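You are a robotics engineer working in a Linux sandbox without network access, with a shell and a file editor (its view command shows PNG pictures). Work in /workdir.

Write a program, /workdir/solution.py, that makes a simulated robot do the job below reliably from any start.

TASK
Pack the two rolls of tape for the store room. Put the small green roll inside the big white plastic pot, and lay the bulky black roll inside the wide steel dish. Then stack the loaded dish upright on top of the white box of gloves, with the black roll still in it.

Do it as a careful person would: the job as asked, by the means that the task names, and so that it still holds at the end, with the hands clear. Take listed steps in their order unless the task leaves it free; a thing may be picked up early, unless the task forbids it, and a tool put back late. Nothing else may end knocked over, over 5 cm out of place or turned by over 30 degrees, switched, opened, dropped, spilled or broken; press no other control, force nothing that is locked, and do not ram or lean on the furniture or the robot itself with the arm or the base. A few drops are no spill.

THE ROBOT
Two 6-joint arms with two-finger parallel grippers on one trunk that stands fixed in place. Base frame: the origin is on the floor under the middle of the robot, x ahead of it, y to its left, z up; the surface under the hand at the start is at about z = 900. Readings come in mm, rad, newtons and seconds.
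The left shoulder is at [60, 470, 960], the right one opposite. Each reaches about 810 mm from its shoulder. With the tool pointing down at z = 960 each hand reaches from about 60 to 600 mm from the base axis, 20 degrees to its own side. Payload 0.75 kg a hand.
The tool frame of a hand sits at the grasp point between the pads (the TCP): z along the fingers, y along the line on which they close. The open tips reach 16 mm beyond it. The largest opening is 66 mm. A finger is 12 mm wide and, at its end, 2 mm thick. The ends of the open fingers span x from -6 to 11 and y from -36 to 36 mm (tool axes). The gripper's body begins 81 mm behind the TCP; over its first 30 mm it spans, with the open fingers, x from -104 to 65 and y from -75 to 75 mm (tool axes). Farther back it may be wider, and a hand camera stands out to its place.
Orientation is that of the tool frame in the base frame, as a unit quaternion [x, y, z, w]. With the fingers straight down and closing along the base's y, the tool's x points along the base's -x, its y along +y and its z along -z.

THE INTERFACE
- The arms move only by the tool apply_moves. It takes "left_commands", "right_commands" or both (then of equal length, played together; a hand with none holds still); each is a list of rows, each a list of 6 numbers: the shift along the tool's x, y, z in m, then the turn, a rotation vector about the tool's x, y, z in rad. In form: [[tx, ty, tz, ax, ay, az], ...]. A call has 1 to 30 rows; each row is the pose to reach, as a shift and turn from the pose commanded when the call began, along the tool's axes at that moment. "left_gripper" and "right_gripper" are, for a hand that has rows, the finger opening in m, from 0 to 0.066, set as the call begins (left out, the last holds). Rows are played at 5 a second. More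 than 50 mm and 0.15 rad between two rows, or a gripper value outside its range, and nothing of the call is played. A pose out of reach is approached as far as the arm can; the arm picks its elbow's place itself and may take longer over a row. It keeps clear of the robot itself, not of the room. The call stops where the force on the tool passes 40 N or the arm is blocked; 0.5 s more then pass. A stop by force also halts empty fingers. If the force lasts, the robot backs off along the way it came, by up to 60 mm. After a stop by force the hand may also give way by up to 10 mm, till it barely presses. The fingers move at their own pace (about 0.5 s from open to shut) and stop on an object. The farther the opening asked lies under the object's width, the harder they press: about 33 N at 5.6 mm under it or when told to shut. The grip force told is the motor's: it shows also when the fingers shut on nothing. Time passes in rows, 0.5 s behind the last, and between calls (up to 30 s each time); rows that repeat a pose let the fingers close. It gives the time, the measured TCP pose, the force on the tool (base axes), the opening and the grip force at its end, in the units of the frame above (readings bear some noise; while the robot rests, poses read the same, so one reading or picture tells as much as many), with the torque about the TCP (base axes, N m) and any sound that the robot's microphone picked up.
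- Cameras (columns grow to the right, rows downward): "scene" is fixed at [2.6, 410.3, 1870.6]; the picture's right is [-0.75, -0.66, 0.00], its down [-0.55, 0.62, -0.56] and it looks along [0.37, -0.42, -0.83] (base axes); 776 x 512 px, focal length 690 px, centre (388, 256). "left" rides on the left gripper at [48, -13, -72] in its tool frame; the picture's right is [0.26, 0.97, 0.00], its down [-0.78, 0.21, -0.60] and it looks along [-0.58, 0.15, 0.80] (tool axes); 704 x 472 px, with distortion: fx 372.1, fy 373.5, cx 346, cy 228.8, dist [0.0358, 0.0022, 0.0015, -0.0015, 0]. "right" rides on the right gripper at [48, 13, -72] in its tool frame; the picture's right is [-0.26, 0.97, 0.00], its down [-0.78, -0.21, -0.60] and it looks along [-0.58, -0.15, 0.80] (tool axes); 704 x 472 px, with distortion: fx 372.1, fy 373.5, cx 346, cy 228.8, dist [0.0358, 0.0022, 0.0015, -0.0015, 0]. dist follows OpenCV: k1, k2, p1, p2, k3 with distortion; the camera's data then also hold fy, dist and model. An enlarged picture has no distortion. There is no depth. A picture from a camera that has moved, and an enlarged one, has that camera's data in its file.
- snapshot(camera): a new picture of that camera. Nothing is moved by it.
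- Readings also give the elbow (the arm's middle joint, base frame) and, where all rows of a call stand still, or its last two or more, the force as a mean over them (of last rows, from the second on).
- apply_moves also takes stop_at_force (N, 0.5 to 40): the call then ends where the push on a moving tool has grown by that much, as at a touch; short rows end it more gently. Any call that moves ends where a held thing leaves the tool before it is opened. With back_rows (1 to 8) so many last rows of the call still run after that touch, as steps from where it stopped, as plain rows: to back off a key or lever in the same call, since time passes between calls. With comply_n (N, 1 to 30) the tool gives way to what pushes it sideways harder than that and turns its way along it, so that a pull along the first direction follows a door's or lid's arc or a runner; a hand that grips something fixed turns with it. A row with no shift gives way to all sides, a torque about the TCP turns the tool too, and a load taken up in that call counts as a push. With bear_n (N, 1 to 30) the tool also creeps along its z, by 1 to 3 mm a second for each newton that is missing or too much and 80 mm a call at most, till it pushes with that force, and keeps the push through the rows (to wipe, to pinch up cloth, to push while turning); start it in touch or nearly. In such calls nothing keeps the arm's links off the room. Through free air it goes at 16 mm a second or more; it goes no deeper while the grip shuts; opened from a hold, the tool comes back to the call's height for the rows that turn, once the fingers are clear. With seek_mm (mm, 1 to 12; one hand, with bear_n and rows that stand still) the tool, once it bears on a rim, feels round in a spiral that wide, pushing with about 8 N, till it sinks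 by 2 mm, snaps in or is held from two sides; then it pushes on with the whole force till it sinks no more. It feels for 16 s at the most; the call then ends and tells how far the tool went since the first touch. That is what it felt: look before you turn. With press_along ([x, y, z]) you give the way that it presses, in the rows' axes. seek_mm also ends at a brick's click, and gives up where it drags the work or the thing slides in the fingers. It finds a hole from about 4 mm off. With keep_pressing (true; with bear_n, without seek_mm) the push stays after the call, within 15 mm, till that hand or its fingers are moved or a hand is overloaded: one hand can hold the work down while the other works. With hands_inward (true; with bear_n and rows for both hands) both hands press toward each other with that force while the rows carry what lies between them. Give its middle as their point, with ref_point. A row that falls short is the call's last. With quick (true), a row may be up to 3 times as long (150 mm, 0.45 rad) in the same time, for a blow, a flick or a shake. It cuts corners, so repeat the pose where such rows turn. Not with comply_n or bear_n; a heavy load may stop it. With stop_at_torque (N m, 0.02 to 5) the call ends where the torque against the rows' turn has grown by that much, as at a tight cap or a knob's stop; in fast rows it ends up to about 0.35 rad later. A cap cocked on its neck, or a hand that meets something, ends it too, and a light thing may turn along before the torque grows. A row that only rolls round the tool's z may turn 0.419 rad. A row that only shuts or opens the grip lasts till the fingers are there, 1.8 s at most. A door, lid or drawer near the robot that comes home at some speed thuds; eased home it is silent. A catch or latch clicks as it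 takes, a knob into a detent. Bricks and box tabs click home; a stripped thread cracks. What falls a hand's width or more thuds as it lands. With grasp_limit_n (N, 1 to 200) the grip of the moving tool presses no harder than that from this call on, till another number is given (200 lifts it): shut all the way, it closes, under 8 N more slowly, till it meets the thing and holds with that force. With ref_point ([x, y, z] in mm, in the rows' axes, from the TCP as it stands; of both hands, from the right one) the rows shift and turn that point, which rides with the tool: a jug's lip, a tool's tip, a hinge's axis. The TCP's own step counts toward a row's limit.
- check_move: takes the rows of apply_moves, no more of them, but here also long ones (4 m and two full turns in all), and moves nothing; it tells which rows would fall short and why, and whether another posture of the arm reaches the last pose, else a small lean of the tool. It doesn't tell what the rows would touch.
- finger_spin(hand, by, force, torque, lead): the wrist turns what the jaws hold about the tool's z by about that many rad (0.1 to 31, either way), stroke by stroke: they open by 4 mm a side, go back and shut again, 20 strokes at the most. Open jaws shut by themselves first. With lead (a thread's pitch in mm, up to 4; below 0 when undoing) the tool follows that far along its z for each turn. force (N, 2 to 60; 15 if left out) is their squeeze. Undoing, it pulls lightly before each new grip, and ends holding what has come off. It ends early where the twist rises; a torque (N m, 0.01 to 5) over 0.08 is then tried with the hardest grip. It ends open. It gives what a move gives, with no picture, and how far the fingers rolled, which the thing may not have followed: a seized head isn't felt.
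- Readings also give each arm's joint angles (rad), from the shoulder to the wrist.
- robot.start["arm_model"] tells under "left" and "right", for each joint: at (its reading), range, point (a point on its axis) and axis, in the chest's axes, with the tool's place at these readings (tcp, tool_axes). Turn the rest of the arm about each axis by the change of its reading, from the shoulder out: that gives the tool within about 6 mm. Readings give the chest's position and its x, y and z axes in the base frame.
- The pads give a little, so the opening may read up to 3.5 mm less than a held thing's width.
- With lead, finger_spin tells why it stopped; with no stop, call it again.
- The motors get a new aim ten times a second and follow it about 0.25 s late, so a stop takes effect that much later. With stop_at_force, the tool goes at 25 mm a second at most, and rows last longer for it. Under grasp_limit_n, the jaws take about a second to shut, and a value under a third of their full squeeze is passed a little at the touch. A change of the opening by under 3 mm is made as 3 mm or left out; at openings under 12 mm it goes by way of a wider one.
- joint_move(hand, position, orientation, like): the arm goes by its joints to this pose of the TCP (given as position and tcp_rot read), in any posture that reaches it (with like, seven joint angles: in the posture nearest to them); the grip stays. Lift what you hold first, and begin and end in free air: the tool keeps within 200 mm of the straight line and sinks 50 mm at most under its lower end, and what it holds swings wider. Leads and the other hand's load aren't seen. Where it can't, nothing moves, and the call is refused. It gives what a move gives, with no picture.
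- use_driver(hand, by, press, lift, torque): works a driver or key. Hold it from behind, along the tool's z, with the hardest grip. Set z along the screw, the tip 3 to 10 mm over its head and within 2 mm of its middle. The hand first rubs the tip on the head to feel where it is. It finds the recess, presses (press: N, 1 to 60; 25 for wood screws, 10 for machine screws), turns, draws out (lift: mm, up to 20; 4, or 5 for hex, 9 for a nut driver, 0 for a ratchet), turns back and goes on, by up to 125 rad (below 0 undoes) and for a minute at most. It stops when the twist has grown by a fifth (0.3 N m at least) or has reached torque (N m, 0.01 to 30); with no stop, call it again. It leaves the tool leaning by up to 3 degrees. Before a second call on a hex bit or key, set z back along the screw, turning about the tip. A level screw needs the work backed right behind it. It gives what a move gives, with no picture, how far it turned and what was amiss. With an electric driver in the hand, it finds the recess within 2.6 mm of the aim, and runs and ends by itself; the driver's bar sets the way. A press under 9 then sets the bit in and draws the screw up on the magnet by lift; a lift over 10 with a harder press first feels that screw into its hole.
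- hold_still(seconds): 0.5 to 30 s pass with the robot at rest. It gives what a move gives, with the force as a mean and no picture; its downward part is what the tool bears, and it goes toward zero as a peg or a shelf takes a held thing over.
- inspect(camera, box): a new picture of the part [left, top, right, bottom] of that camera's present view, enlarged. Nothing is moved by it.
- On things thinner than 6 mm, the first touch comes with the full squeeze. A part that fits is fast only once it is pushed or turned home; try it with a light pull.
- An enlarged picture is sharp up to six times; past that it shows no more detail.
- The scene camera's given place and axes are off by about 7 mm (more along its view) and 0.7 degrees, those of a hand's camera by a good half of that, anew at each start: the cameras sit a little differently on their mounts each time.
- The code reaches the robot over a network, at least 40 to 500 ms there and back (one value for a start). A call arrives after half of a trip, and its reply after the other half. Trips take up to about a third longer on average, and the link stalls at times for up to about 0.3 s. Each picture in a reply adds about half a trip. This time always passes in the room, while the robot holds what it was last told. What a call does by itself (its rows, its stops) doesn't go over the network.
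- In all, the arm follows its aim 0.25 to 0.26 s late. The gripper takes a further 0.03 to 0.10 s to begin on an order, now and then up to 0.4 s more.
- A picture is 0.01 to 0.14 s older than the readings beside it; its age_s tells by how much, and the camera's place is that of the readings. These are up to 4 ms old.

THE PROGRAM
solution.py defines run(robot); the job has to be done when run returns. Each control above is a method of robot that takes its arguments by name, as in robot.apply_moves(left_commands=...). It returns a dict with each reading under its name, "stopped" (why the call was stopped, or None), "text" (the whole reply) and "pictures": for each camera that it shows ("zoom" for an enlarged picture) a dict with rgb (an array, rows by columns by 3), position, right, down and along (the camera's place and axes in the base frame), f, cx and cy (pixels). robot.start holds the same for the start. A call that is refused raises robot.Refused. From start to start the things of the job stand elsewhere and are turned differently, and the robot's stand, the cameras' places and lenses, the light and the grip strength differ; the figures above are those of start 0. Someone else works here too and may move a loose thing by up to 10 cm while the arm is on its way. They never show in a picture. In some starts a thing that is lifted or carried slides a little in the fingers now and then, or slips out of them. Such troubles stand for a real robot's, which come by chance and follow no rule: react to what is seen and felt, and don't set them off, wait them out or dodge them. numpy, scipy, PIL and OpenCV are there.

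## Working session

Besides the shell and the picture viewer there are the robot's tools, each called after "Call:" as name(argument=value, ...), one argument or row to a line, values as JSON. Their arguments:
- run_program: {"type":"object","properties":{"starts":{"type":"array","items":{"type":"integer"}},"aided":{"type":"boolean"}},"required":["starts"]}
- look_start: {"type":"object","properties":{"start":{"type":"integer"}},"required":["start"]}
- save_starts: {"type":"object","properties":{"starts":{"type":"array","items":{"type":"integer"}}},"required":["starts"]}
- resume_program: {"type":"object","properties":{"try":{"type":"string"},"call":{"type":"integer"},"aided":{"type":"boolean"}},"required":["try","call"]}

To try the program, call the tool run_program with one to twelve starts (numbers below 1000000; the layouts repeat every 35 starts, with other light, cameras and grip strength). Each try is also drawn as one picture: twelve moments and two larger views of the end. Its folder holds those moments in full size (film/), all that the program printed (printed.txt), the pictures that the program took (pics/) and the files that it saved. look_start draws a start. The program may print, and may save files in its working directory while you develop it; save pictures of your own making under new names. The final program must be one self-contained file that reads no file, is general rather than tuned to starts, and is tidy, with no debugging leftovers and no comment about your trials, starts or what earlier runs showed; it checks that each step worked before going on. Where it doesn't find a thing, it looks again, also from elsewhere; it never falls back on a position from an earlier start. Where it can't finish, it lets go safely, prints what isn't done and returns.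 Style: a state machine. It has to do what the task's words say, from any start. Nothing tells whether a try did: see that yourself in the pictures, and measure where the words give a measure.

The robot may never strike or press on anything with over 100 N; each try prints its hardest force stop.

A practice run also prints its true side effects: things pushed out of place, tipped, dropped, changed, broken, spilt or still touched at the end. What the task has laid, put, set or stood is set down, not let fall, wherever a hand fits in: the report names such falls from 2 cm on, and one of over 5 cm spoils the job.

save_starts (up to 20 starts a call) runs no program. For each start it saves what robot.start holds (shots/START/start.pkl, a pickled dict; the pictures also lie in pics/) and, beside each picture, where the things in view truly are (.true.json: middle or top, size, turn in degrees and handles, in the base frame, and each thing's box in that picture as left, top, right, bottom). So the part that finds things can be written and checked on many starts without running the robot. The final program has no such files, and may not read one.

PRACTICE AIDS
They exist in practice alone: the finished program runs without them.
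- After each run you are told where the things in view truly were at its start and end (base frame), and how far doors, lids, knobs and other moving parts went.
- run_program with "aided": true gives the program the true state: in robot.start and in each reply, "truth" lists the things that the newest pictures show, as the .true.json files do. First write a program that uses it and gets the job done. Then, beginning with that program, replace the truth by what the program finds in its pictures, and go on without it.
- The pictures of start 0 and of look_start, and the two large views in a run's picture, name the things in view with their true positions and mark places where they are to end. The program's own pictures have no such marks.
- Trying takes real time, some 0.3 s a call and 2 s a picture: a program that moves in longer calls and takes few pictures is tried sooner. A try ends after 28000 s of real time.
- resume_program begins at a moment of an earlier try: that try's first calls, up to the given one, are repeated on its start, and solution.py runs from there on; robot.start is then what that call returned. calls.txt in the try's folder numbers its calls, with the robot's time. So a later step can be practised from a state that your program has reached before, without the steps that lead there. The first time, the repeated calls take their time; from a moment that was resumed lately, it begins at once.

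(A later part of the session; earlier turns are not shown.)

```bash
cd /workdir && cat src/c_arm.py; cat dev/inj_check.py; cat dev/sub.py
```

```text
# -------------------------------------------------------------------------------------- arms

DOWN = Rot.from_quat([0.0, 1.0, 0.0, 0.0])
CRUISE_Z = BENCH_Z + 190
FRICTION = 6.0
ROWS_IN_A_CALL = 24
TIP = np.array([3.4, 0.0, 16.0])
RAIL = np.array([(x, y, -73) for x in (-20, 20) for y in (-75, -38, 0, 38, 75)], float)
CAMERA_BLOCK = np.array([(x, y, -71) for x in (42, 63) for y in (-28, 28)], float)
HOUSING = np.array([(x, y, z) for x in (-104, -62) for y in (-24, 24) for z in (-94, -135)], float)
BODY = np.vstack([RAIL, CAMERA_BLOCK, HOUSING, ring(50, -130)[::3], ring(50, -200)[::3]])


def hand_points(gap):
    """Points on the outside of the hand, in the tool frame."""
    levels = [(3, 3, 16), (8, 13, -8), (15, 23, -30), (22, 28, -50)]
    return np.vstack([BODY, [finger_point(side, gap, s * x, y, z)
                             for x, y, z in levels for side in (-1, 1) for s in (-1, 1)]])


def rod(a, b, radius):
    ball = radius * unit(np.array([p for p in product((-1.0, 0.0, 1.0), repeat=3) if any(p)]))
    return np.vstack([a + ball, b + ball])


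@dataclass(frozen=True)
class Pose:
    position: np.ndarray
    rotation: Rot

    def moved(self, shift):
        return Pose(self.position + shift, self.rotation)

    def raised_to(self, height):
        return self.moved(UP * max(height - self.position[2], 0))

    def turn_to(self, other):
        return np.degrees((other.rotation * self.rotation.inv()).magnitude())

    def steps_to(self, other, count):
        turn = (other.rotation * self.rotation.inv()).as_rotvec()
        return [Pose(self.position + t * (other.position - self.position), Rot.from_rotvec(t * turn) * self.rotation)
                for t in np.linspace(0, 1, count + 1)[1:]]

    def to_base(self, points):
        return self.rotation.apply(points) + self.position

    def to_tool(self, points):
        return self.rotation.inv().apply(points - self.position)

    def place_in_tool(self, place):
        return Place(self.to_tool(place.foot), self.rotation.inv().apply(place.up))

    def place_in_base(self, place):
        return Place(self.to_base(place.foot), self.rotation.apply(place.up))


class Link:
    """The robot's controls together with its newest readings."""

    def __init__(self, robot):
        self.robot = robot
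        self.readings = robot.start

    def call(self, control, **arguments):
        try:
            reply = getattr(self.robot, control)(**arguments)
        except self.robot.Refused as refusal:
            raise Trouble(f"{control} was refused: {refusal}") from refusal
        if "left_position" in reply:
            self.readings = reply
        return reply


class Arm:
    """One arm.  Its poses are the readings, corrected by the skew that its camera has measured."""

    def __init__(self, link, name):
        self.link, self.name = link, name
        self.side = 1 if name == "left" else -1
        start = link.robot.start
        model = start["arm_model"][name]
        shoulder, elbow, wrist = (np.array(model["point"][k]) for k in (1, 3, 5))
        self.shoulder = shoulder + start["chest position"]
        self.upper, self.fore = np.linalg.norm(elbow - shoulder), np.linalg.norm(wrist - elbow)
        self.hand = np.linalg.norm(model["tcp"] - wrist)
        self.camera = HandCamera(self.side)
        self.camera.calibrate(start["pictures"][name])
        self.skew, self.levelled = Rot.identity(), False
        self.aim = self._read_rotation()

    def _read(self, what):
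        return np.array(self.link.readings[f"{self.name}_{what}"], float)

    def _read_rotation(self):
        return Rot.from_quat(self._read("tcp_rot"))

    @property
    def pose(self):
        return Pose(self._read("position"), self.skew * self._read_rotation())

    @property
    def gap(self):
        return float(self._read("finger_gap"))

    def view(self):
        picture = self.link.call("snapshot", camera=self.name)["pictures"][self.name]
        return self.camera.view(picture, self.pose.position, self.pose.rotation, self.gap)

    def find(self, view, shape, near, span):
        """The best fit of a thing in a view of the hand's camera, whose tilt and height are not quite known."""
        here, fits = self.pose.position, []
        tilts = [Rot.from_rotvec((3 if self.levelled else 4.5) * s, degrees=True) for s in SPOKES[::12]]

        def merit(fit):
            upright = fit.swung(turn_onto(fit.up, UP), here)
            return fit.quality - 0.01 * np.clip(abs(upright.foot[2] - near.foot[2]) - 3, 0, 15)

        for rise, tilt in product((0, -8, 8), [Rot.identity(), *tilts]):
            guess = near.moved(rise * UP).swung(tilt, here)
            fit = locate(view, shape, guess, span, 12.0, 5.0, near.turn + np.array(shape.turn_play))
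            if fit:
                fits += [fit, refine(view, shape, refine(view, shape, fit, 12.0, 5.0, reach=10.0), 12.0, 5.0)]
                if max(map(merit, fits)) > 0.85:
                    break
        return max(fits, key=merit, default=None)

    def level_by(self, up):
        """Correct the skew by a direction just seen that is known to be upward; gives the correction."""
        turn = turn_onto(up, UP)
        self.skew, self.levelled = turn * self.skew, True
        return turn

    def posture(self, pose):
        """Shoulder-to-wrist distance, bend of the wrist, roll of the hand, elbow and wrist for a pose."""
        _, across, axis = (self.skew.as_matrix().T @ pose.rotation.as_matrix()).T
        wrist = pose.position - self.hand * axis
        distance = np.linalg.norm(wrist - self.shoulder)
        line = (wrist - self.shoulder) / distance
        run = min((distance ** 2 + self.upper ** 2 - self.fore ** 2) / (2 * distance), self.upper)
        elbow = self.shoulder + run * line + np.sqrt(self.upper ** 2 - run ** 2) * unit(UP - line[2] * line)
        hinge = unit(np.cross(wrist - elbow, axis))
        roll = np.degrees(np.arctan2(np.cross(hinge, across) @ axis, hinge @ across))
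        return distance, angle_between(wrist - elbow, axis), roll, elbow, wrist

    def roll(self, pose):
        return self.posture(pose)[2]

    def solids(self, pose):
        """Convex pieces that cover the arm in a pose."""
        *_, elbow, wrist = self.posture(pose)
        return [rod(self.shoulder, elbow, 50), rod(elbow, wrist, 55), rod(wrist, pose.to_base(-110 * UP), 50),
                pose.to_base(np.vstack([HOUSING, RAIL - 25 * UP, RAIL])),
                pose.to_base(np.vstack([CAMERA_BLOCK, CAMERA_BLOCK - 35 * UP])),
                pose.to_base(np.vstack(finger_solids(self.gap)))]

    def slack(self, pose, most_roll=168.0):
        """How far a pose lies inside the arm's limits: 25 is ample, and below 0 it is outside.

        The elbow has to stay well bent, since friction reads as a great force along a stretched arm.
        """
        distance, bend, roll, _, _ = self.posture(pose)
        return min(0.35 * (self.upper + self.fore - 10 - distance), distance - 170,
                   3 * (123 - bend), 3 * (bend - 15), 3 * (most_roll - abs(roll)))

    def leaned(self, rotation, towards, degrees):
        """A rotation of the hand, with the fingers tipped away from the shoulder and towards a point."""
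        return Rot.from_rotvec(unit(np.cross(towards - self.shoulder, UP)) * degrees, degrees=True) * rotation

    def within_reach(self, pose):
        """The pose, with the hand leaning as far as it takes to reach it."""
        best, most = pose, -np.inf
        for lean in range(0, 61, 3):
            trial = Pose(pose.position, self.leaned(pose.rotation, pose.position, lean))
            slack = self.slack(trial, most_roll=np.inf)
            if slack > most:
                best, most = trial, slack
            if most > 20:
                break
        return best

    def between(self, a, b, count, lean):
        """Poses from a to b on a straight line, with the hand rolling the way that its joint allows.

        A hand that may lean keeps the direction of its lean as it rolls.  Any other turns about the
        vertical, so that its load stays level.
        """
        tips, turns = [], []
        for pose in (a, b):
            tip = turn_onto(-UP, pose.rotation.apply(UP))
            turn = bearing((tip.inv() * pose.rotation).apply([-1.0, 0, 0]))
            natural = bearing(pose.position - self.shoulder) - self.roll(pose)
            turns.append(natural + (turn - natural + 180) % 360 - 180)
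            tips.append((tip if lean else yaw(-turn) * tip * yaw(turn)).as_rotvec())
        poses = []
        for t in np.linspace(0, 1, count + 1)[1:]:
            tip, turn = Rot.from_rotvec((1 - t) * tips[0] + t * tips[1]), yaw((1 - t) * turns[0] + t * turns[1])
            poses.append(Pose((1 - t) * a.position + t * b.position, (tip * turn if lean else turn * tip) * DOWN))
        return poses

    def line(self, a, b, step, turn_step, lean):
        """Poses from a to b, no more than a step and a turn apart."""
        turn = sum(p.turn_to(q) for p, q in pairwise([a] + self.between(a, b, 4, lean)))
        count = 1 + int(max(np.linalg.norm(b.position - a.position) / step, turn / turn_step))
        poses = self.between(a, b, count, lean)
        if lean:
            poses = [self.within_reach(p) for p in poses[:-1]] + [b]
        return [pose for p, q in pairwise([a] + poses) for pose in p.steps_to(q, 1 + int(p.turn_to(q) / turn_step))]

    def play(self, poses, gap=None):
        """Send poses as rows, each as a change from the pose now read, which makes up for the soft joints."""
        here = self.pose
        for first in range(0, len(poses), ROWS_IN_A_CALL):
            chunk = poses[first:first + ROWS_IN_A_CALL]
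            turns = [self.skew.inv() * p.rotation * here.rotation.inv() * self.skew for p in chunk]
            rows = [[*(self.aim.inv().apply(p.position - here.position) / 1000),
                     *self.aim.inv().apply(turn.as_rotvec())] for p, turn in zip(chunk, turns)]
            arguments = {f"{self.name}_commands": [[float(v) for v in row] for row in rows]}
            if gap is not None:
                arguments[f"{self.name}_gripper"] = min(gap, OPEN) / 1000
            stopped = self.link.call("apply_moves", **arguments)["stopped"]
            self.aim, here = turns[-1] * self.aim, chunk[-1]
            if stopped or (self.aim * self._read_rotation().inv()).magnitude() > np.radians(5):
                self.aim = self._read_rotation()
            if stopped:
                raise Trouble(f"the {self.name} arm was stopped: {stopped}")

    def move(self, *targets, step=30.0, turn_step=7.0, gap=None, lean=False):
        poses = [self.pose]
        for target in targets:
            poses += self.line(poses[-1], target, step, turn_step, lean)
        self.play(poses[1:] + poses[-1:], gap)

    def travel(self, goal):
        """Take the empty hand to a pose, above all that stands on the bench and round the shoulder, and open it."""
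        if self.pose.position[2] < CRUISE_Z - 20:
            self.move(self.within_reach(self.pose.raised_to(CRUISE_Z)), step=18.0, lean=True)
        waypoints = [self.within_reach(goal.raised_to(CRUISE_Z))]
        swings = [bearing(pose.position - self.shoulder) for pose in (self.pose, goal)]
        if np.ptp(swings) > 80:
            middle = self.between(self.pose, waypoints[0], 2, lean=True)[0]
            wide = self.shoulder + 280 * heading(np.mean(swings))
            waypoints.insert(0, middle.moved((wide - middle.position) * (1, 1, 0)))
        self.move(*waypoints, step=35.0, gap=OPEN, lean=True)
        if goal.position[2] < CRUISE_Z:
            self.move(goal, step=15.0, lean=True)

    def settle(self, target):
        for _ in range(4):
            if np.linalg.norm(self.pose.position - target.position) < 1.5:
                break
            self.move(target, step=4.0, turn_step=2.0)

    def feel_way(self, poses, back, weight=0.0):
        """Go through poses that lead against the direction back; tells whether a touch has ended that.

        Friction shows as force too and may stall the hand for a moment.  So a touch is a push far
        beyond the usual one, or a lesser push that holds the hand back twice over.
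        """
        pushes = [FRICTION - weight]
        for pose in poses:
            usual = max(np.median(pushes), pushes[0])
            for _ in range(2):
                self.move(pose, step=5.0, turn_step=2.0)
                push, lag = self._read("ft_force") @ back, (self.pose.position - pose.position) @ back
                if push > usual + 10:
                    return True
                if push < usual + 3 or lag < 1.5:
                    break
            else:
                return True
            pushes.append(push)
        return False

    def set_gap(self, gap):
        self.play([self.pose] * 6, gap)


_inj={}
def _isd(cls):
    f=cls.is_done
    def g(self,bench):
        _inj[self]=_inj.get(self,0)+1
        if _inj[self]<=2: print('   INJECT check'); return False
        return f(self,bench)
    cls.is_done=g
_isd(BlackIntoDish); _isd(DishOntoBox)
def sub(path,a,b,n=1):
    path='/workdir/'+path; s=open(path).read(); assert s.count(a)>=1,(path,a); open(path,'w').write(s.replace(a,b,n))
H,V,A,B,P,J,T='src/a_head.py','src/b_vision.py','src/c_arm.py','src/d_bench.py','src/e_plan.py','src/f_job.py','dev/trace.py'
```

```bash
cd /workdir && ls runs | tail -12 && cat dev/trace.py && grep -n "" runs/044_start32/trace.txt | tail -150 | cut -c1-220
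```

```text
036_start7008
043_start10
043_start16
043_start19
043_start26
043_start4223
043_start8
044_start20
044_start26
044_start3
044_start32
044_start8


# ---- development tracing
import sys as _sys
np.set_printoptions(suppress=True,precision=1,linewidth=200)
_NAMES={'beaker':'beaker','green roll':'insulating tape','pot':'waste water pot','black roll':'duct tape','dish':'steel parts dish','box of gloves':'box of nitrile gloves'}
_S={'n':0,'truth':{}}
def _fmt(p): return 'None' if not p else '%s tilt%.1f q%.2f o%.2f s%.2f'%(p.foot,p.tilt,p.quality,p.outline,p.seen)
def _wrap(cls,name,before=None,after=None):
    f=getattr(cls,name)
    def g(self,*a,**k):
        if before: before(self,*a,**k)
        r=f(self,*a,**k)
        if after: after(self,r,*a,**k)
        return r
    setattr(cls,name,g)
def _call(self,r,control,**k):
    _S['n']+=1
    for t in r.get('truth',[]) or []: _S['truth'][t['name']]=t
    for h in ('left','right'):
        if h+'_commands' in k:
            e=np.degrees(r[h+'_joint angles'][3]); f=np.linalg.norm(r[h+'_ft_force']); _S.setdefault(h,[]).append((e,f))
            if e<45 or f>32: print('   [%d] elbow %.0f F %.0f'%(_S['n'],e,f))
    if r.get('stopped'): print('   STOP',r['stopped'])
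    for l in r['text'].splitlines():
        if 'sound' in l.lower() or 'thud' in l.lower(): print('   SOUND',l[:150])
_wrap(Link,'call',after=_call)
def _tr(shape):
    t=_S['truth'].get(_NAMES[shape.name])
    return '' if not t else ' TRUE %s z%s t%s'%(t['centre'][:2],t['foot_top_z'][0],t['tilt'])
for _st in State:
    if _st is not State.END:
        _wrap(Job,_st.name.lower(),before=lambda s,_st=_st:print('[%d] t%.0f %s %s %s'%(_S['n'],s.link.readings['t'],_st.name,s.errand.thing.name,s.arm.name),replace(s.stance,held=None) if _st.name in('CARRY','SET_DOWN') else ''))
Stance.__repr__=lambda s:'Stance(azimuth=%d, side=%d, pitch=%d)'%(s.azimuth,s.side,s.pitch)
_wrap(Arm,'find',after=lambda s,r,v,sh,near,span:print('   [%d] hand'%_S['n'],sh.name,_fmt(r),'near',near.foot,_tr(sh)))
_wrap(Bench,'_note',before=lambda s,sh,f:print('   scene',sh.name,_fmt(f),_tr(sh)) if (sh not in s.in_scene or apart(f.foot,s.in_scene[sh].foot)>6) else None)
_wrap(Bench,'_search',after=lambda s,r,robot,sh,known:print('   [%d] search'%_S['n'],sh.name,'none') if r is None else None)
_wrap(Bench,'map_glass',after=lambda s,r,v:print('   glass',s.glass,_S['truth'].get('beaker',{}).get('centre')))
_wrap(Planner,'picking',after=lambda s,r,e:print('   plan %.0f'%r[0],r[1]) if _sys._getframe(2).f_code.co_name=='pick' else None)
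_wrap(Bench,'pair',after=lambda s,r,sh,p:print('   shift',s.shift))
_ofit=Bench._fit
def _fit(self,view,robot,shape,near,span):
    r=_ofit(self,view,robot,shape,near,span)
    if view is not self.scene and (not r or r.quality<.72): print('   [%d] zoom'%_S['n'],shape.name,_fmt(r))
    return r
Bench._fit=_fit
_oloc=locate
def locate(view,shape,near,span,*a):
    r=_oloc(view,shape,near,span,*a)
    if 0:
        import pickle; pickle.dump(dict(rgb=view.rgb.astype(np.uint8),usable=view.usable.astype(bool),origin=view.origin,axes=view.axes,focal=view.focal,centre=view.centre,dist=view.dist,white=view.white,name=shape.name,foot=near.foot,turn=near.turn),open('confirm%d.pkl'%_S['n'],'wb'))
    if shape is not BEAKER and a[:2] in ((4.0,1.0),(1.0,0.5),(8.0,4.0)): print('   [%d] confirm'%_S['n'],shape.name,_fmt(r),'aim',near.foot,span,_tr(shape))
    return r
_ofeel=Arm.feel_way
def _feel(self,poses,back,limit=0.0):
    log=[];mv=self.move;last=[0]
    def m(p,**k):
        last[0]=p;mv(p,**k);log.append('%.0f:%.1f/%.0f'%(p.position[2],(self.pose.position-p.position)@back,self._read('ft_force')@back))
        if limit>4 and 'truth' in self.link.robot.start:
            self.link.call('snapshot',camera='scene'); t=_S['truth'][_NAMES['dish']]; log[-1]+='(%d,t%d)'%(t['centre'][2]-21,t['tilt'])
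    self.move=m
    try: r=_ofeel(self,poses,back,limit)
    finally: del self.move
    print('   feel',r,' '.join(log),'xy',(self.pose.position-last[0].position)[:2]);return r
Arm.feel_way=_feel
_wrap(Arm,'set_gap',after=lambda s,r,g:print('   gap %.1f grip %.0f'%(s.gap,s._read('grip_force')),s.pose.position))
def _hold(self):
    if 'truth' in self.link.robot.start: self.link.call('snapshot',camera='scene')
    print('   hold gap %.1f'%self.arm.gap,self.arm.pose.position,_tr(self.errand.thing),_tr(self.errand.target))
_wrap(Job,'require_hold',before=_hold)
_oref=refine
def refine(view,shape,start,h,t,*a,**k):
    r=_oref(view,shape,start,h,t,*a,**k)
    if (h,t)==(8.0,10.0): _S.setdefault('hf',[]).append(r)
    if _sys._getframe(1).f_code.co_name=='last_look': print('   [%d] last'%_S['n'],shape.name,_fmt(r),'d',r.foot-start.foot)
    return r
_wrap(Planner,'glance',after=lambda s,r,e,st,l,v,sh:print('   glance',r.position-e.pose(s.arm,s.bench.places[e.target],st,e.hover).position))
_osh=Job.see_hold
def _sh(self):
    b=self.arm.pose.place_in_base(self.stance.held); o=self.stance.held; _S['hf']=[]; _osh(self)
    if _S['hf']:
        f=max(_S['hf'],key=lambda f:f.outline)
        print('   [%d] held'%_S['n'],_fmt(f),'turn %.1f'%angle_between(f.up,b.up),'d',f.foot-b.foot,'USED' if o is not self.stance.held else '',_tr(BLACK))
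Job.see_hold=_sh
_wrap(Job,'set_down',before=lambda s:print('   tip %.1f %.1f'%tuple(s.errand._tip(s.arm,s.bench.places[DISH],s.stance,h) for h in (66,0))) if s.errand.thing is BLACK else None)
_orun=run
def run(robot):
    import io,contextlib
    buf=io.StringIO()
    try:
        with contextlib.redirect_stdout(buf): _orun(robot)
    finally:
        for h in ('left','right'):
            if h in _S:
                a=np.array(_S[h]); buf.write('  %s: min elbow %.0f maxF %.0f F*sin p90 %.1f max %.1f\n'%(h,a[:,0].min(),a[:,1].max(),*np.percentile(a[:,1]*np.sin(np.radians(a[:,0]/2)),[90,100])))
        open('trace.txt','w').write(buf.getvalue())
        print('\n'.join(l for l in buf.getvalue().splitlines() if l[:1] not in ' ['))
312:   [400] hand black roll [763.6 625.9 891. ] tilt2.3 q0.16 o0.43 s0.10 near [748. 611. 900.]  TRUE [617.0, -61.0] z980.0 t0
313:   [400] hand black roll [795.6  48.2 900.7] tilt0.5 q0.17 o0.47 s0.13 near [772.  77. 900.]  TRUE [617.0, -61.0] z980.0 t0
314:   [400] hand dish [ 688.3 -129.5  903.8] tilt3.9 q0.79 o0.79 s0.25 near [ 688. -137.  900.]  TRUE [613.0, -61.0] z966.0 t0
315:   [400] hand dish [694.4   3.  894.7] tilt1.9 q0.61 o0.61 s0.72 near [688.   6. 900.]  TRUE [613.0, -61.0] z966.0 t0
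316:   [400] hand dish [639.   33.2 914.2] tilt2.9 q0.50 o0.50 s0.57 near [667.  68. 900.]  TRUE [613.0, -61.0] z966.0 t0
317:   [402] hand dish [ 669.7 -130.1  908.6] tilt3.5 q0.50 o0.50 s1.00 near [ 668.5 -137.6  900.4]  TRUE [613.0, -61.0] z966.0 t0
318:   [404] hand black roll [ 729.8 -144.1  926.6] tilt12.1 q0.43 o0.43 s0.93 near [ 739. -143.  900.]  TRUE [617.0, -61.0] z980.0 t0
319:   [404] hand black roll [ 747.4 -150.4  892.6] tilt5.9 q0.38 o0.38 s0.90 near [ 763. -208.  900.]  TRUE [617.0, -61.0] z980.0 t0
320:   [404] hand black roll [713.3 449.7 881.8] tilt2.7 q0.07 o0.37 s0.07 near [703. 444. 900.]  TRUE [617.0, -61.0] z980.0 t0
321:   [404] hand dish [ 747.7 -157.   908.2] tilt5.8 q0.60 o0.60 s0.78 near [ 766. -173.  900.]  TRUE [613.0, -61.0] z966.0 t0
322:   [404] hand dish [ 766.3 -344.2  868.8] tilt3.4 q0.65 o0.65 s0.34 near [ 742. -322.  900.]  TRUE [613.0, -61.0] z966.0 t0
323:   [404] hand dish [517.9 124.6 893.4] tilt4.8 q0.50 o0.50 s0.14 near [512. 128. 900.]  TRUE [613.0, -61.0] z966.0 t0
324:   [407] hand black roll [ 368.  -641.   918.8] tilt5.7 q0.29 o0.29 s0.30 near [ 369. -632.  900.]  TRUE [617.0, -61.0] z980.0 t0
325:   [407] hand black roll [ 224.5 -130.1  889.6] tilt3.7 q0.22 o0.37 s0.11 near [ 220. -140.  900.]  TRUE [617.0, -61.0] z980.0 t0
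326:   [407] hand black roll [ 367.4 -640.5  911.7] tilt8.5 q0.26 o0.34 s0.31 near [ 343. -614.  900.]  TRUE [617.0, -61.0] z980.0 t0
327:   [407] hand dish [ 715.9 -316.4  886.6] tilt4.8 q0.57 o0.57 s1.00 near [ 697. -316.  900.]  TRUE [613.0, -61.0] z966.0 t0
328:   [407] hand dish [ 216.1 -520.3  897.1] tilt4.1 q0.47 o0.47 s0.72 near [ 214. -521.  900.]  TRUE [613.0, -61.0] z966.0 t0
329:   [407] hand dish [743.1 -76.5 892.1] tilt3.4 q0.61 o0.61 s0.33 near [724. -86. 900.]  TRUE [613.0, -61.0] z966.0 t0
330:   [409] hand black roll [706.  -66.1 946.9] tilt6.4 q0.55 o0.55 s1.00 near [772. -33. 900.]  TRUE [617.0, -61.0] z980.0 t0
331:   [409] hand black roll [703.3 -66.4 948.2] tilt6.3 q0.57 o0.57 s1.00 near [772. -68. 900.]  TRUE [617.0, -61.0] z980.0 t0
332:   [409] hand black roll [ 719.2 -433.   888.1] tilt1.9 q0.32 o0.40 s0.96 near [ 724. -417.  900.]  TRUE [617.0, -61.0] z980.0 t0
333:   [409] hand dish [760.1 -49.9 923.4] tilt0.7 q0.74 o0.74 s1.00 near [721. -60. 900.]  TRUE [613.0, -61.0] z966.0 t0
334:   [409] hand dish [ 781.3 -302.7  902.2] tilt1.1 q0.55 o0.55 s1.00 near [ 772. -304.  900.]  TRUE [613.0, -61.0] z966.0 t0
335:   [409] hand dish [580.5   9.3 909.3] tilt5.2 q0.58 o0.59 s0.69 near [593.  -6. 900.]  TRUE [613.0, -61.0] z966.0 t0
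336:   [411] hand black roll [676.8 -41.2 944.8] tilt8.9 q0.58 o0.58 s1.00 near [739. -33. 900.]  TRUE [617.0, -61.0] z980.0 t0
337:   [411] hand black roll [707.2 -56.3 936. ] tilt7.6 q0.50 o0.50 s1.00 near [745. -74. 900.]  TRUE [617.0, -61.0] z980.0 t0
338:   [411] hand black roll [751.  492.4 896.6] tilt3.4 q0.16 o0.33 s0.19 near [751. 471. 900.]  TRUE [617.0, -61.0] z980.0 t0
339:   [411] hand dish [764.8 -36.6 922. ] tilt4.3 q0.64 o0.66 s1.00 near [769. -21. 900.]  TRUE [613.0, -61.0] z966.0 t0
340:   [411] hand dish [538.8 254.3 908.3] tilt4.3 q1.00 o1.00 s0.32 near [542. 253. 900.]  TRUE [613.0, -61.0] z966.0 t0
341:   [411] hand dish [ 691.7 -310.8  891.7] tilt3.2 q0.54 o0.54 s0.58 near [ 700. -304.  900.]  TRUE [613.0, -61.0] z966.0 t0
342:   [413] hand dish [577.4 267.4 914.5] tilt3.5 q0.28 o0.49 s0.55 near [552.4 236.7 895.1]  TRUE [613.0, -61.0] z966.0 t0
343:   [415] hand black roll [ 480.6 -608.8  907.7] tilt1.7 q0.33 o0.33 s0.21 near [ 480. -611.  900.]  TRUE [617.0, -61.0] z980.0 t0
344:   [415] hand black roll [ 663.7 -409.7  915.2] tilt4.6 q0.23 o0.38 s1.00 near [ 682. -408.  900.]  TRUE [617.0, -61.0] z980.0 t0
345:   [415] hand black roll [ 732.1 -130.3  879.8] tilt6.1 q0.33 o0.37 s0.32 near [ 766. -128.  900.]  TRUE [617.0, -61.0] z980.0 t0
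346:   [415] hand dish [ 712.8 -316.2  899.5] tilt3.1 q0.56 o0.56 s1.00 near [ 715. -313.  900.]  TRUE [613.0, -61.0] z966.0 t0
347:   [415] hand dish [ 653.4 -297.   912.9] tilt1.7 q0.45 o0.46 s1.00 near [ 632. -268.  900.]  TRUE [613.0, -61.0] z966.0 t0
348:   [415] hand dish [ 766.6 -497.7  909.7] tilt3.7 q0.48 o0.48 s1.00 near [ 769. -509.  900.]  TRUE [613.0, -61.0] z966.0 t0
349:   [417] hand black roll [665.5 -26.6 945.8] tilt4.6 q0.60 o0.60 s0.83 near [706.  12. 900.]  TRUE [617.0, -61.0] z980.0 t0
350:   [417] hand black roll [698.2   5.6 921.1] tilt9.2 q0.48 o0.48 s0.88 near [709.  68. 900.]  TRUE [617.0, -61.0] z980.0 t0
351:   [417] hand black roll [ 678.2 -394.1  880.7] tilt3.5 q0.16 o0.35 s1.00 near [ 697. -414.  900.]  TRUE [617.0, -61.0] z980.0 t0
352:   [417] hand dish [710.3  14.1 912. ] tilt0.8 q0.65 o0.65 s0.70 near [715.  45. 900.]  TRUE [613.0, -61.0] z966.0 t0
353:   [417] hand dish [ 739.7 -290.6  917.5] tilt4.0 q0.43 o0.52 s1.00 near [ 718. -307.  900.]  TRUE [613.0, -61.0] z966.0 t0
354:   [417] hand dish [579.8 -75.5 883.3] tilt3.2 q0.53 o0.55 s0.39 near [617. -72. 900.]  TRUE [613.0, -61.0] z966.0 t0
355:   [419] hand black roll [692.9 -15.7 924.3] tilt12.4 q0.51 o0.51 s1.00 near [715.  -9. 900.]  TRUE [617.0, -61.0] z980.0 t0
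356:   [419] hand black roll [ 665.  -422.1  886. ] tilt3.4 q0.71 o0.73 s0.21 near [ 655. -417.  900.]  TRUE [617.0, -61.0] z980.0 t0
357:   [419] hand black roll [ 789.2 -285.3  897.3] tilt2.7 q0.25 o0.57 s0.11 near [ 763. -265.  900.]  TRUE [617.0, -61.0] z980.0 t0
358:   [419] hand dish [738.6  -7.3 899.5] tilt6.7 q0.57 o0.57 s1.00 near [748. -12. 900.]  TRUE [613.0, -61.0] z966.0 t0
359:   [419] hand dish [ 667.2 -386.2  896.5] tilt1.6 q0.62 o0.62 s0.24 near [ 670. -384.  900.]  TRUE [613.0, -61.0] z966.0 t0
360:   [419] hand dish [ 734.3 -283.8  924.4] tilt2.7 q0.64 o0.72 s0.25 near [ 697. -307.  900.]  TRUE [613.0, -61.0] z966.0 t0
361:   [421] hand black roll [ 691.7 -420.5  915.8] tilt14.6 q0.04 o0.25 s0.97 near [ 675.4 -436.6  907.4]  TRUE [617.0, -61.0] z980.0 t0
362:While laying the black roll inside the dish: a thing is nowhere to be seen.
363:[422] t892 RECOVER black roll right 
364:[423] t894 SURVEY black roll right 
365:   [425] zoom black roll [660.4 -75.3 900. ] tilt0.0 q0.27 o0.27 s1.00
366:   [426] zoom black roll [646.5 -59.3 900. ] tilt0.0 q0.13 o0.13 s1.00
367:   [426] search black roll none
368:   [427] zoom dish [648.3 -73.2 900. ] tilt0.0 q0.35 o0.35 s1.00
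369:   [427] search dish none
370:   [427] search box of gloves none
371:   glass [[653.5 301.4  37.  995. ]] [650.0, 300.0, 947.0]
372:[427] t894 SEARCH black roll right 
373:   [429] hand black roll [626.8  69.7 899.8] tilt0.3 q0.06 o0.16 s0.04 near [631.  69. 900.]  TRUE [617.0, -61.0] z980.0 t0
374:   [429] hand black roll [397.8 550.3 914.7] tilt2.9 q0.07 o0.18 s0.08 near [399. 563. 900.]  TRUE [617.0, -61.0] z980.0 t0
375:   [429] hand black roll [485.1 138.6 907.4] tilt5.3 q0.13 o0.36 s0.07 near [480. 128. 900.]  TRUE [617.0, -61.0] z980.0 t0
376:   [429] hand dish [761.8 635.6 882.1] tilt4.3 q0.59 o0.59 s0.95 near [733. 617. 900.]  TRUE [613.0, -61.0] z966.0 t0
377:   [429] hand dish [580.3  78.7 922.5] tilt3.9 q0.43 o0.43 s0.12 near [605.  72. 900.]  TRUE [613.0, -61.0] z966.0 t0
378:   [429] hand dish [260.3 132.4 891. ] tilt3.6 q0.39 o0.39 s0.43 near [259. 134. 900.]  TRUE [613.0, -61.0] z966.0 t0
379:   [431] hand black roll [393.3 358.3 886.8] tilt3.0 q0.04 o0.11 s0.11 near [393. 369. 900.]  TRUE [617.0, -61.0] z980.0 t0
380:   [431] hand black roll [393.2 316.6 896.6] tilt2.6 q0.06 o0.17 s0.09 near [396. 316. 900.]  TRUE [617.0, -61.0] z980.0 t0
381:   [431] hand black roll [ 292.7 -234.5  881.6] tilt3.7 q0.12 o0.33 s0.07 near [ 283. -220.  900.]  TRUE [617.0, -61.0] z980.0 t0
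382:   [431] hand dish [ 746.2 -111.1  915.1] tilt3.6 q0.61 o0.61 s0.74 near [ 757. -131.  900.]  TRUE [613.0, -61.0] z966.0 t0
383:   [431] hand dish [ 272.7 -140.9  889.5] tilt3.2 q0.57 o0.57 s0.34 near [ 268. -131.  900.]  TRUE [613.0, -61.0] z966.0 t0
384:   [431] hand dish [694.6 431.4 899.9] tilt1.5 q0.69 o0.71 s0.53 near [697. 429. 900.]  TRUE [613.0, -61.0] z966.0 t0
385:   [433] hand dish [739.5 397.6 909.4] tilt3.3 q0.28 o0.32 s0.90 near [699.9 426.1 903.7]  TRUE [613.0, -61.0] z966.0 t0
386:   [435] hand black roll [ 688.4 -375.8  926. ] tilt3.3 q0.40 o0.47 s0.70 near [ 691. -346.  900.]  TRUE [617.0, -61.0] z980.0 t0
387:   [435] hand black roll [ 744.7 -115.6  949.9] tilt12.1 q0.75 o0.75 s0.62 near [ 748. -122.  900.]  TRUE [617.0, -61.0] z980.0 t0
388:   [435] hand black roll [ 751.1 -557.1  937.4] tilt6.2 q0.28 o0.62 s0.24 near [ 769. -494.  900.]  TRUE [617.0, -61.0] z980.0 t0
389:   [435] hand dish [ 692.7 -340.   927.6] tilt2.5 q0.67 o0.67 s0.52 near [ 688. -331.  900.]  TRUE [613.0, -61.0] z966.0 t0
390:   [435] hand dish [ 737.6 -386.6  872.1] tilt2.4 q0.69 o0.71 s0.58 near [ 751. -402.  900.]  TRUE [613.0, -61.0] z966.0 t0
391:   [435] hand dish [ 730.9 -105.   925.3] tilt6.3 q0.66 o0.74 s0.62 near [ 745. -128.  900.]  TRUE [613.0, -61.0] z966.0 t0
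392:   [437] hand black roll [461.2 101.5 887.6] tilt2.6 q0.07 o0.19 s0.04 near [474.  74. 900.]  TRUE [617.0, -61.0] z980.0 t0
393:   [437] hand black roll [271.4 331.7 897.3] tilt3.0 q0.08 o0.23 s0.05 near [271. 331. 900.]  TRUE [617.0, -61.0] z980.0 t0
394:   [437] hand black roll [271.  634.9 899. ] tilt0.3 q0.13 o0.30 s0.10 near [271. 614. 900.]  TRUE [617.0, -61.0] z980.0 t0
395:   [437] hand dish [622.7 544.9 916.2] tilt2.4 q0.46 o0.47 s0.57 near [640. 551. 900.]  TRUE [613.0, -61.0] z966.0 t0
396:   [437] hand dish [449.5 164.6 883.3] tilt4.8 q0.35 o0.35 s0.32 near [462. 143. 900.]  TRUE [613.0, -61.0] z966.0 t0
397:   [437] hand dish [466.6 115.7 886.2] tilt3.0 q0.04 o0.11 s0.08 near [509.  83. 900.]  TRUE [613.0, -61.0] z966.0 t0
398:   [439] hand black roll [ 691.1 -113.2  901.5] tilt4.1 q0.30 o0.50 s0.09 near [ 694. -122.  900.]  TRUE [617.0, -61.0] z980.0 t0
399:   [439] hand black roll [770.3 630.6 884.3] tilt2.2 q0.18 o0.50 s0.10 near [748. 611. 900.]  TRUE [617.0, -61.0] z980.0 t0
400:   [439] hand black roll [792.3  50.5 901.8] tilt0.6 q0.18 o0.48 s0.13 near [772.  77. 900.]  TRUE [617.0, -61.0] z980.0 t0
401:   [439] hand dish [652.9  14.1 926.5] tilt3.7 q0.60 o0.60 s0.59 near [679.  -6. 900.]  TRUE [613.0, -61.0] z966.0 t0
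402:   [439] hand dish [ 690.4 -133.1  901.5] tilt4.1 q0.57 o0.57 s0.18 near [ 688. -137.  900.]  TRUE [613.0, -61.0] z966.0 t0
403:   [439] hand dish [760.3 193.8 916.5] tilt4.9 q0.43 o0.46 s0.67 near [772. 191. 900.]  TRUE [613.0, -61.0] z966.0 t0
404:   [441] hand black roll [647.2 -79.3 975.5] tilt4.4 q0.76 o0.76 s0.65 near [ 739. -143.  900.]  TRUE [617.0, -61.0] z980.0 t0
405:   [441] hand black roll [ 738.6 -169.2  883.9] tilt4.6 q0.39 o0.39 s0.61 near [ 745. -211.  900.]  TRUE [617.0, -61.0] z980.0 t0
406:   [441] hand black roll [796.7 341.1 907.7] tilt6.4 q0.28 o0.77 s0.12 near [772. 357. 900.]  TRUE [617.0, -61.0] z980.0 t0
407:   [441] hand dish [ 741.6 -152.8  909.3] tilt6.3 q0.65 o0.65 s0.65 near [ 748. -185.  900.]  TRUE [613.0, -61.0] z966.0 t0
408:   [441] hand dish [509.  124.2 901.4] tilt6.0 q0.50 o0.50 s0.12 near [509. 125. 900.]  TRUE [613.0, -61.0] z966.0 t0
409:   [441] hand dish [716.1 -27.2 895.1] tilt1.4 q0.45 o0.46 s0.86 near [706. -27. 900.]  TRUE [613.0, -61.0] z966.0 t0
410:   [444] hand black roll [ 367.3 -639.1  906.8] tilt8.3 q0.28 o0.36 s0.31 near [ 369. -629.  900.]  TRUE [617.0, -61.0] z980.0 t0
411:   [444] hand black roll [ 220.4 -135.5  891.1] tilt3.1 q0.22 o0.37 s0.10 near [ 217. -143.  900.]  TRUE [617.0, -61.0] z980.0 t0
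412:   [444] hand black roll [ 691.  -140.2  896.7] tilt8.4 q0.14 o0.42 s0.51 near [ 688. -134.  900.]  TRUE [617.0, -61.0] z980.0 t0
413:   [444] hand dish [ 211.7 -519.4  905.2] tilt3.6 q0.43 o0.43 s0.65 near [ 214. -518.  900.]  TRUE [613.0, -61.0] z966.0 t0
414:   [444] hand dish [ 742.9 -320.4  886.1] tilt3.7 q0.61 o0.61 s1.00 near [ 718. -322.  900.]  TRUE [613.0, -61.0] z966.0 t0
415:   [444] hand dish [247.7 -79.7 896.9] tilt0.6 q0.41 o0.41 s0.32 near [247. -83. 900.]  TRUE [613.0, -61.0] z966.0 t0
416:   [446] hand black roll [700.1 -65.3 947.6] tilt6.1 q0.55 o0.55 s1.00 near [766. -33. 900.]  TRUE [617.0, -61.0] z980.0 t0
417:   [446] hand black roll [704.6 -64.5 945.9] tilt6.2 q0.56 o0.56 s1.00 near [772. -68. 900.]  TRUE [617.0, -61.0] z980.0 t0
418:   [446] hand black roll [ 709.3 -435.1  888.8] tilt8.0 q0.41 o0.48 s0.92 near [ 712. -417.  900.]  TRUE [617.0, -61.0] z980.0 t0
419:   [446] hand dish [757.2 -49.2 921.2] tilt0.5 q0.80 o0.80 s1.00 near [715. -60. 900.]  TRUE [613.0, -61.0] z966.0 t0
420:   [446] hand dish [ 753.7 -290.9  912.5] tilt3.6 q0.57 o0.57 s1.00 near [ 769. -295.  900.]  TRUE [613.0, -61.0] z966.0 t0
421:   [446] hand dish [670.  -77.2 900.2] tilt0.6 q0.58 o0.58 s1.00 near [673. -77. 900.]  TRUE [613.0, -61.0] z966.0 t0
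422:   [448] hand black roll [673.2 -48.8 952. ] tilt7.5 q0.57 o0.57 s1.00 near [739. -33. 900.]  TRUE [617.0, -61.0] z980.0 t0
423:   [448] hand black roll [679.7 -62.4 949.9] tilt7.2 q0.55 o0.55 s1.00 near [742. -74. 900.]  TRUE [617.0, -61.0] z980.0 t0
424:   [448] hand black roll [749.2 477.1 904.4] tilt4.4 q0.16 o0.38 s0.19 near [751. 468. 900.]  TRUE [617.0, -61.0] z980.0 t0
425:   [448] hand dish [782.2 -23.7 893.3] tilt3.5 q0.58 o0.58 s1.00 near [766. -21. 900.]  TRUE [613.0, -61.0] z966.0 t0
426:   [448] hand dish [538.3 253.  908. ] tilt4.0 q0.97 o0.97 s0.30 near [542. 253. 900.]  TRUE [613.0, -61.0] z966.0 t0
427:   [448] hand dish [ 686.2 -304.4  893.3] tilt4.3 q0.61 o0.61 s0.58 near [ 703. -304.  900.]  TRUE [613.0, -61.0] z966.0 t0
428:   [450] hand dish [566.8 290.  913.4] tilt4.0 q0.31 o0.55 s0.42 near [551.3 236.9 896.2]  TRUE [613.0, -61.0] z966.0 t0
429:   [452] hand black roll [ 486.5 -628.6  883.1] tilt2.5 q0.35 o0.35 s0.21 near [ 477. -614.  900.]  TRUE [617.0, -61.0] z980.0 t0
430:   [452] hand black roll [ 686.5 -406.4  897.4] tilt12.0 q0.21 o0.40 s1.00 near [ 679. -411.  900.]  TRUE [617.0, -61.0] z980.0 t0
431:   [452] hand black roll [ 622.9 -605.8  897.5] tilt1.8 q0.21 o0.33 s0.47 near [ 634. -617.  900.]  TRUE [617.0, -61.0] z980.0 t0
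432:   [452] hand dish [ 718.7 -314.   880.2] tilt6.2 q0.56 o0.56 s1.00 near [ 712. -313.  900.]  TRUE [613.0, -61.0] z966.0 t0
433:   [452] hand dish [ 644.2 -266.   894. ] tilt6.0 q0.44 o0.45 s1.00 near [ 632. -268.  900.]  TRUE [613.0, -61.0] z966.0 t0
434:   [452] hand dish [ 744.5 -489.4  922.3] tilt3.2 q0.56 o0.56 s1.00 near [ 754. -509.  900.]  TRUE [613.0, -61.0] z966.0 t0
435:   [454] hand black roll [667.4 -15.  936. ] tilt6.4 q0.53 o0.53 s0.84 near [700.  18. 900.]  TRUE [617.0, -61.0] z980.0 t0
436:   [454] hand black roll [687.7  22.2 903. ] tilt12.6 q0.42 o0.42 s0.88 near [700.  68. 900.]  TRUE [617.0, -61.0] z980.0 t0
437:   [454] hand black roll [ 702.8 -415.5  894.2] tilt2.3 q0.13 o0.32 s1.00 near [ 694. -408.  900.]  TRUE [617.0, -61.0] z980.0 t0
438:   [454] hand dish [706.7   8.9 915.5] tilt0.6 q0.66 o0.66 s0.64 near [718.  48. 900.]  TRUE [613.0, -61.0] z966.0 t0
439:   [454] hand dish [585.1 -77.4 878.2] tilt4.5 q0.54 o0.64 s0.45 near [614. -72. 900.]  TRUE [613.0, -61.0] z966.0 t0
440:   [454] hand dish [ 735.3 -298.4  901.4] tilt6.9 q0.45 o0.51 s1.00 near [ 718. -301.  900.]  TRUE [613.0, -61.0] z966.0 t0
441:   [456] hand black roll [678.4 -24.5 934.4] tilt10.2 q0.47 o0.48 s1.00 near [709.  -6. 900.]  TRUE [617.0, -61.0] z980.0 t0
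442:   [456] hand black roll [ 677.1 -418.7  887.9] tilt2.6 q0.67 o0.67 s0.22 near [ 667. -414.  900.]  TRUE [617.0, -61.0] z980.0 t0
443:   [456] hand black roll [ 671.4 -416.3  890.9] tilt6.6 q0.65 o0.65 s0.22 near [ 629. -417.  900.]  TRUE [617.0, -61.0] z980.0 t0
444:   [456] hand dish [753.1 -14.3 892.5] tilt2.2 q0.52 o0.57 s1.00 near [748. -12. 900.]  TRUE [613.0, -61.0] z966.0 t0
445:   [456] hand dish [ 676.4 -411.1  878.3] tilt3.8 q0.65 o0.65 s0.33 near [ 676. -387.  900.]  TRUE [613.0, -61.0] z966.0 t0
446:   [456] hand dish [ 710.6 -306.1  896.9] tilt1.3 q0.61 o0.70 s0.41 near [ 697. -304.  900.]  TRUE [613.0, -61.0] z966.0 t0
447:   [458] hand black roll [ 643.3 -396.8  893.6] tilt4.3 q0.04 o0.21 s0.88 near [ 682.1 -431.4  903.4]  TRUE [617.0, -61.0] z980.0 t0
448:   [460] hand dish [ 714.3 -393.2  892.7] tilt3.5 q0.50 o0.55 s0.88 near [ 696.2 -416.7  898.5]  TRUE [613.0, -61.0] z966.0 t0
449:While laying the black roll inside the dish: a thing is nowhere to be seen.
450:[461] t1105 RECOVER black roll right 
451:[462] t1107 SURVEY black roll right 
452:   [464] zoom black roll [660.4 -75.3 900. ] tilt0.0 q0.26 o0.26 s1.00
453:   [465] zoom black roll [643.6 -60.  900. ] tilt0.0 q0.13 o0.13 s1.00
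454:   [465] search black roll none
455:   [466] zoom dish [652. -72. 900.] tilt0.0 q0.41 o0.41 s1.00
456:   [466] search dish none
457:   [466] search box of gloves none
458:   glass [[653.5 301.4  37.  995. ]] [650.0, 300.0, 947.0]
459:Not done: laying the black roll inside the dish; stacking the loaded dish on the box of gloves.
460:  left: min elbow 42 maxF 34 F*sin p90 12.8 max 13.7
461:  right: min elbow 56 maxF 40 F*sin p90 14.8 max 22.5
```

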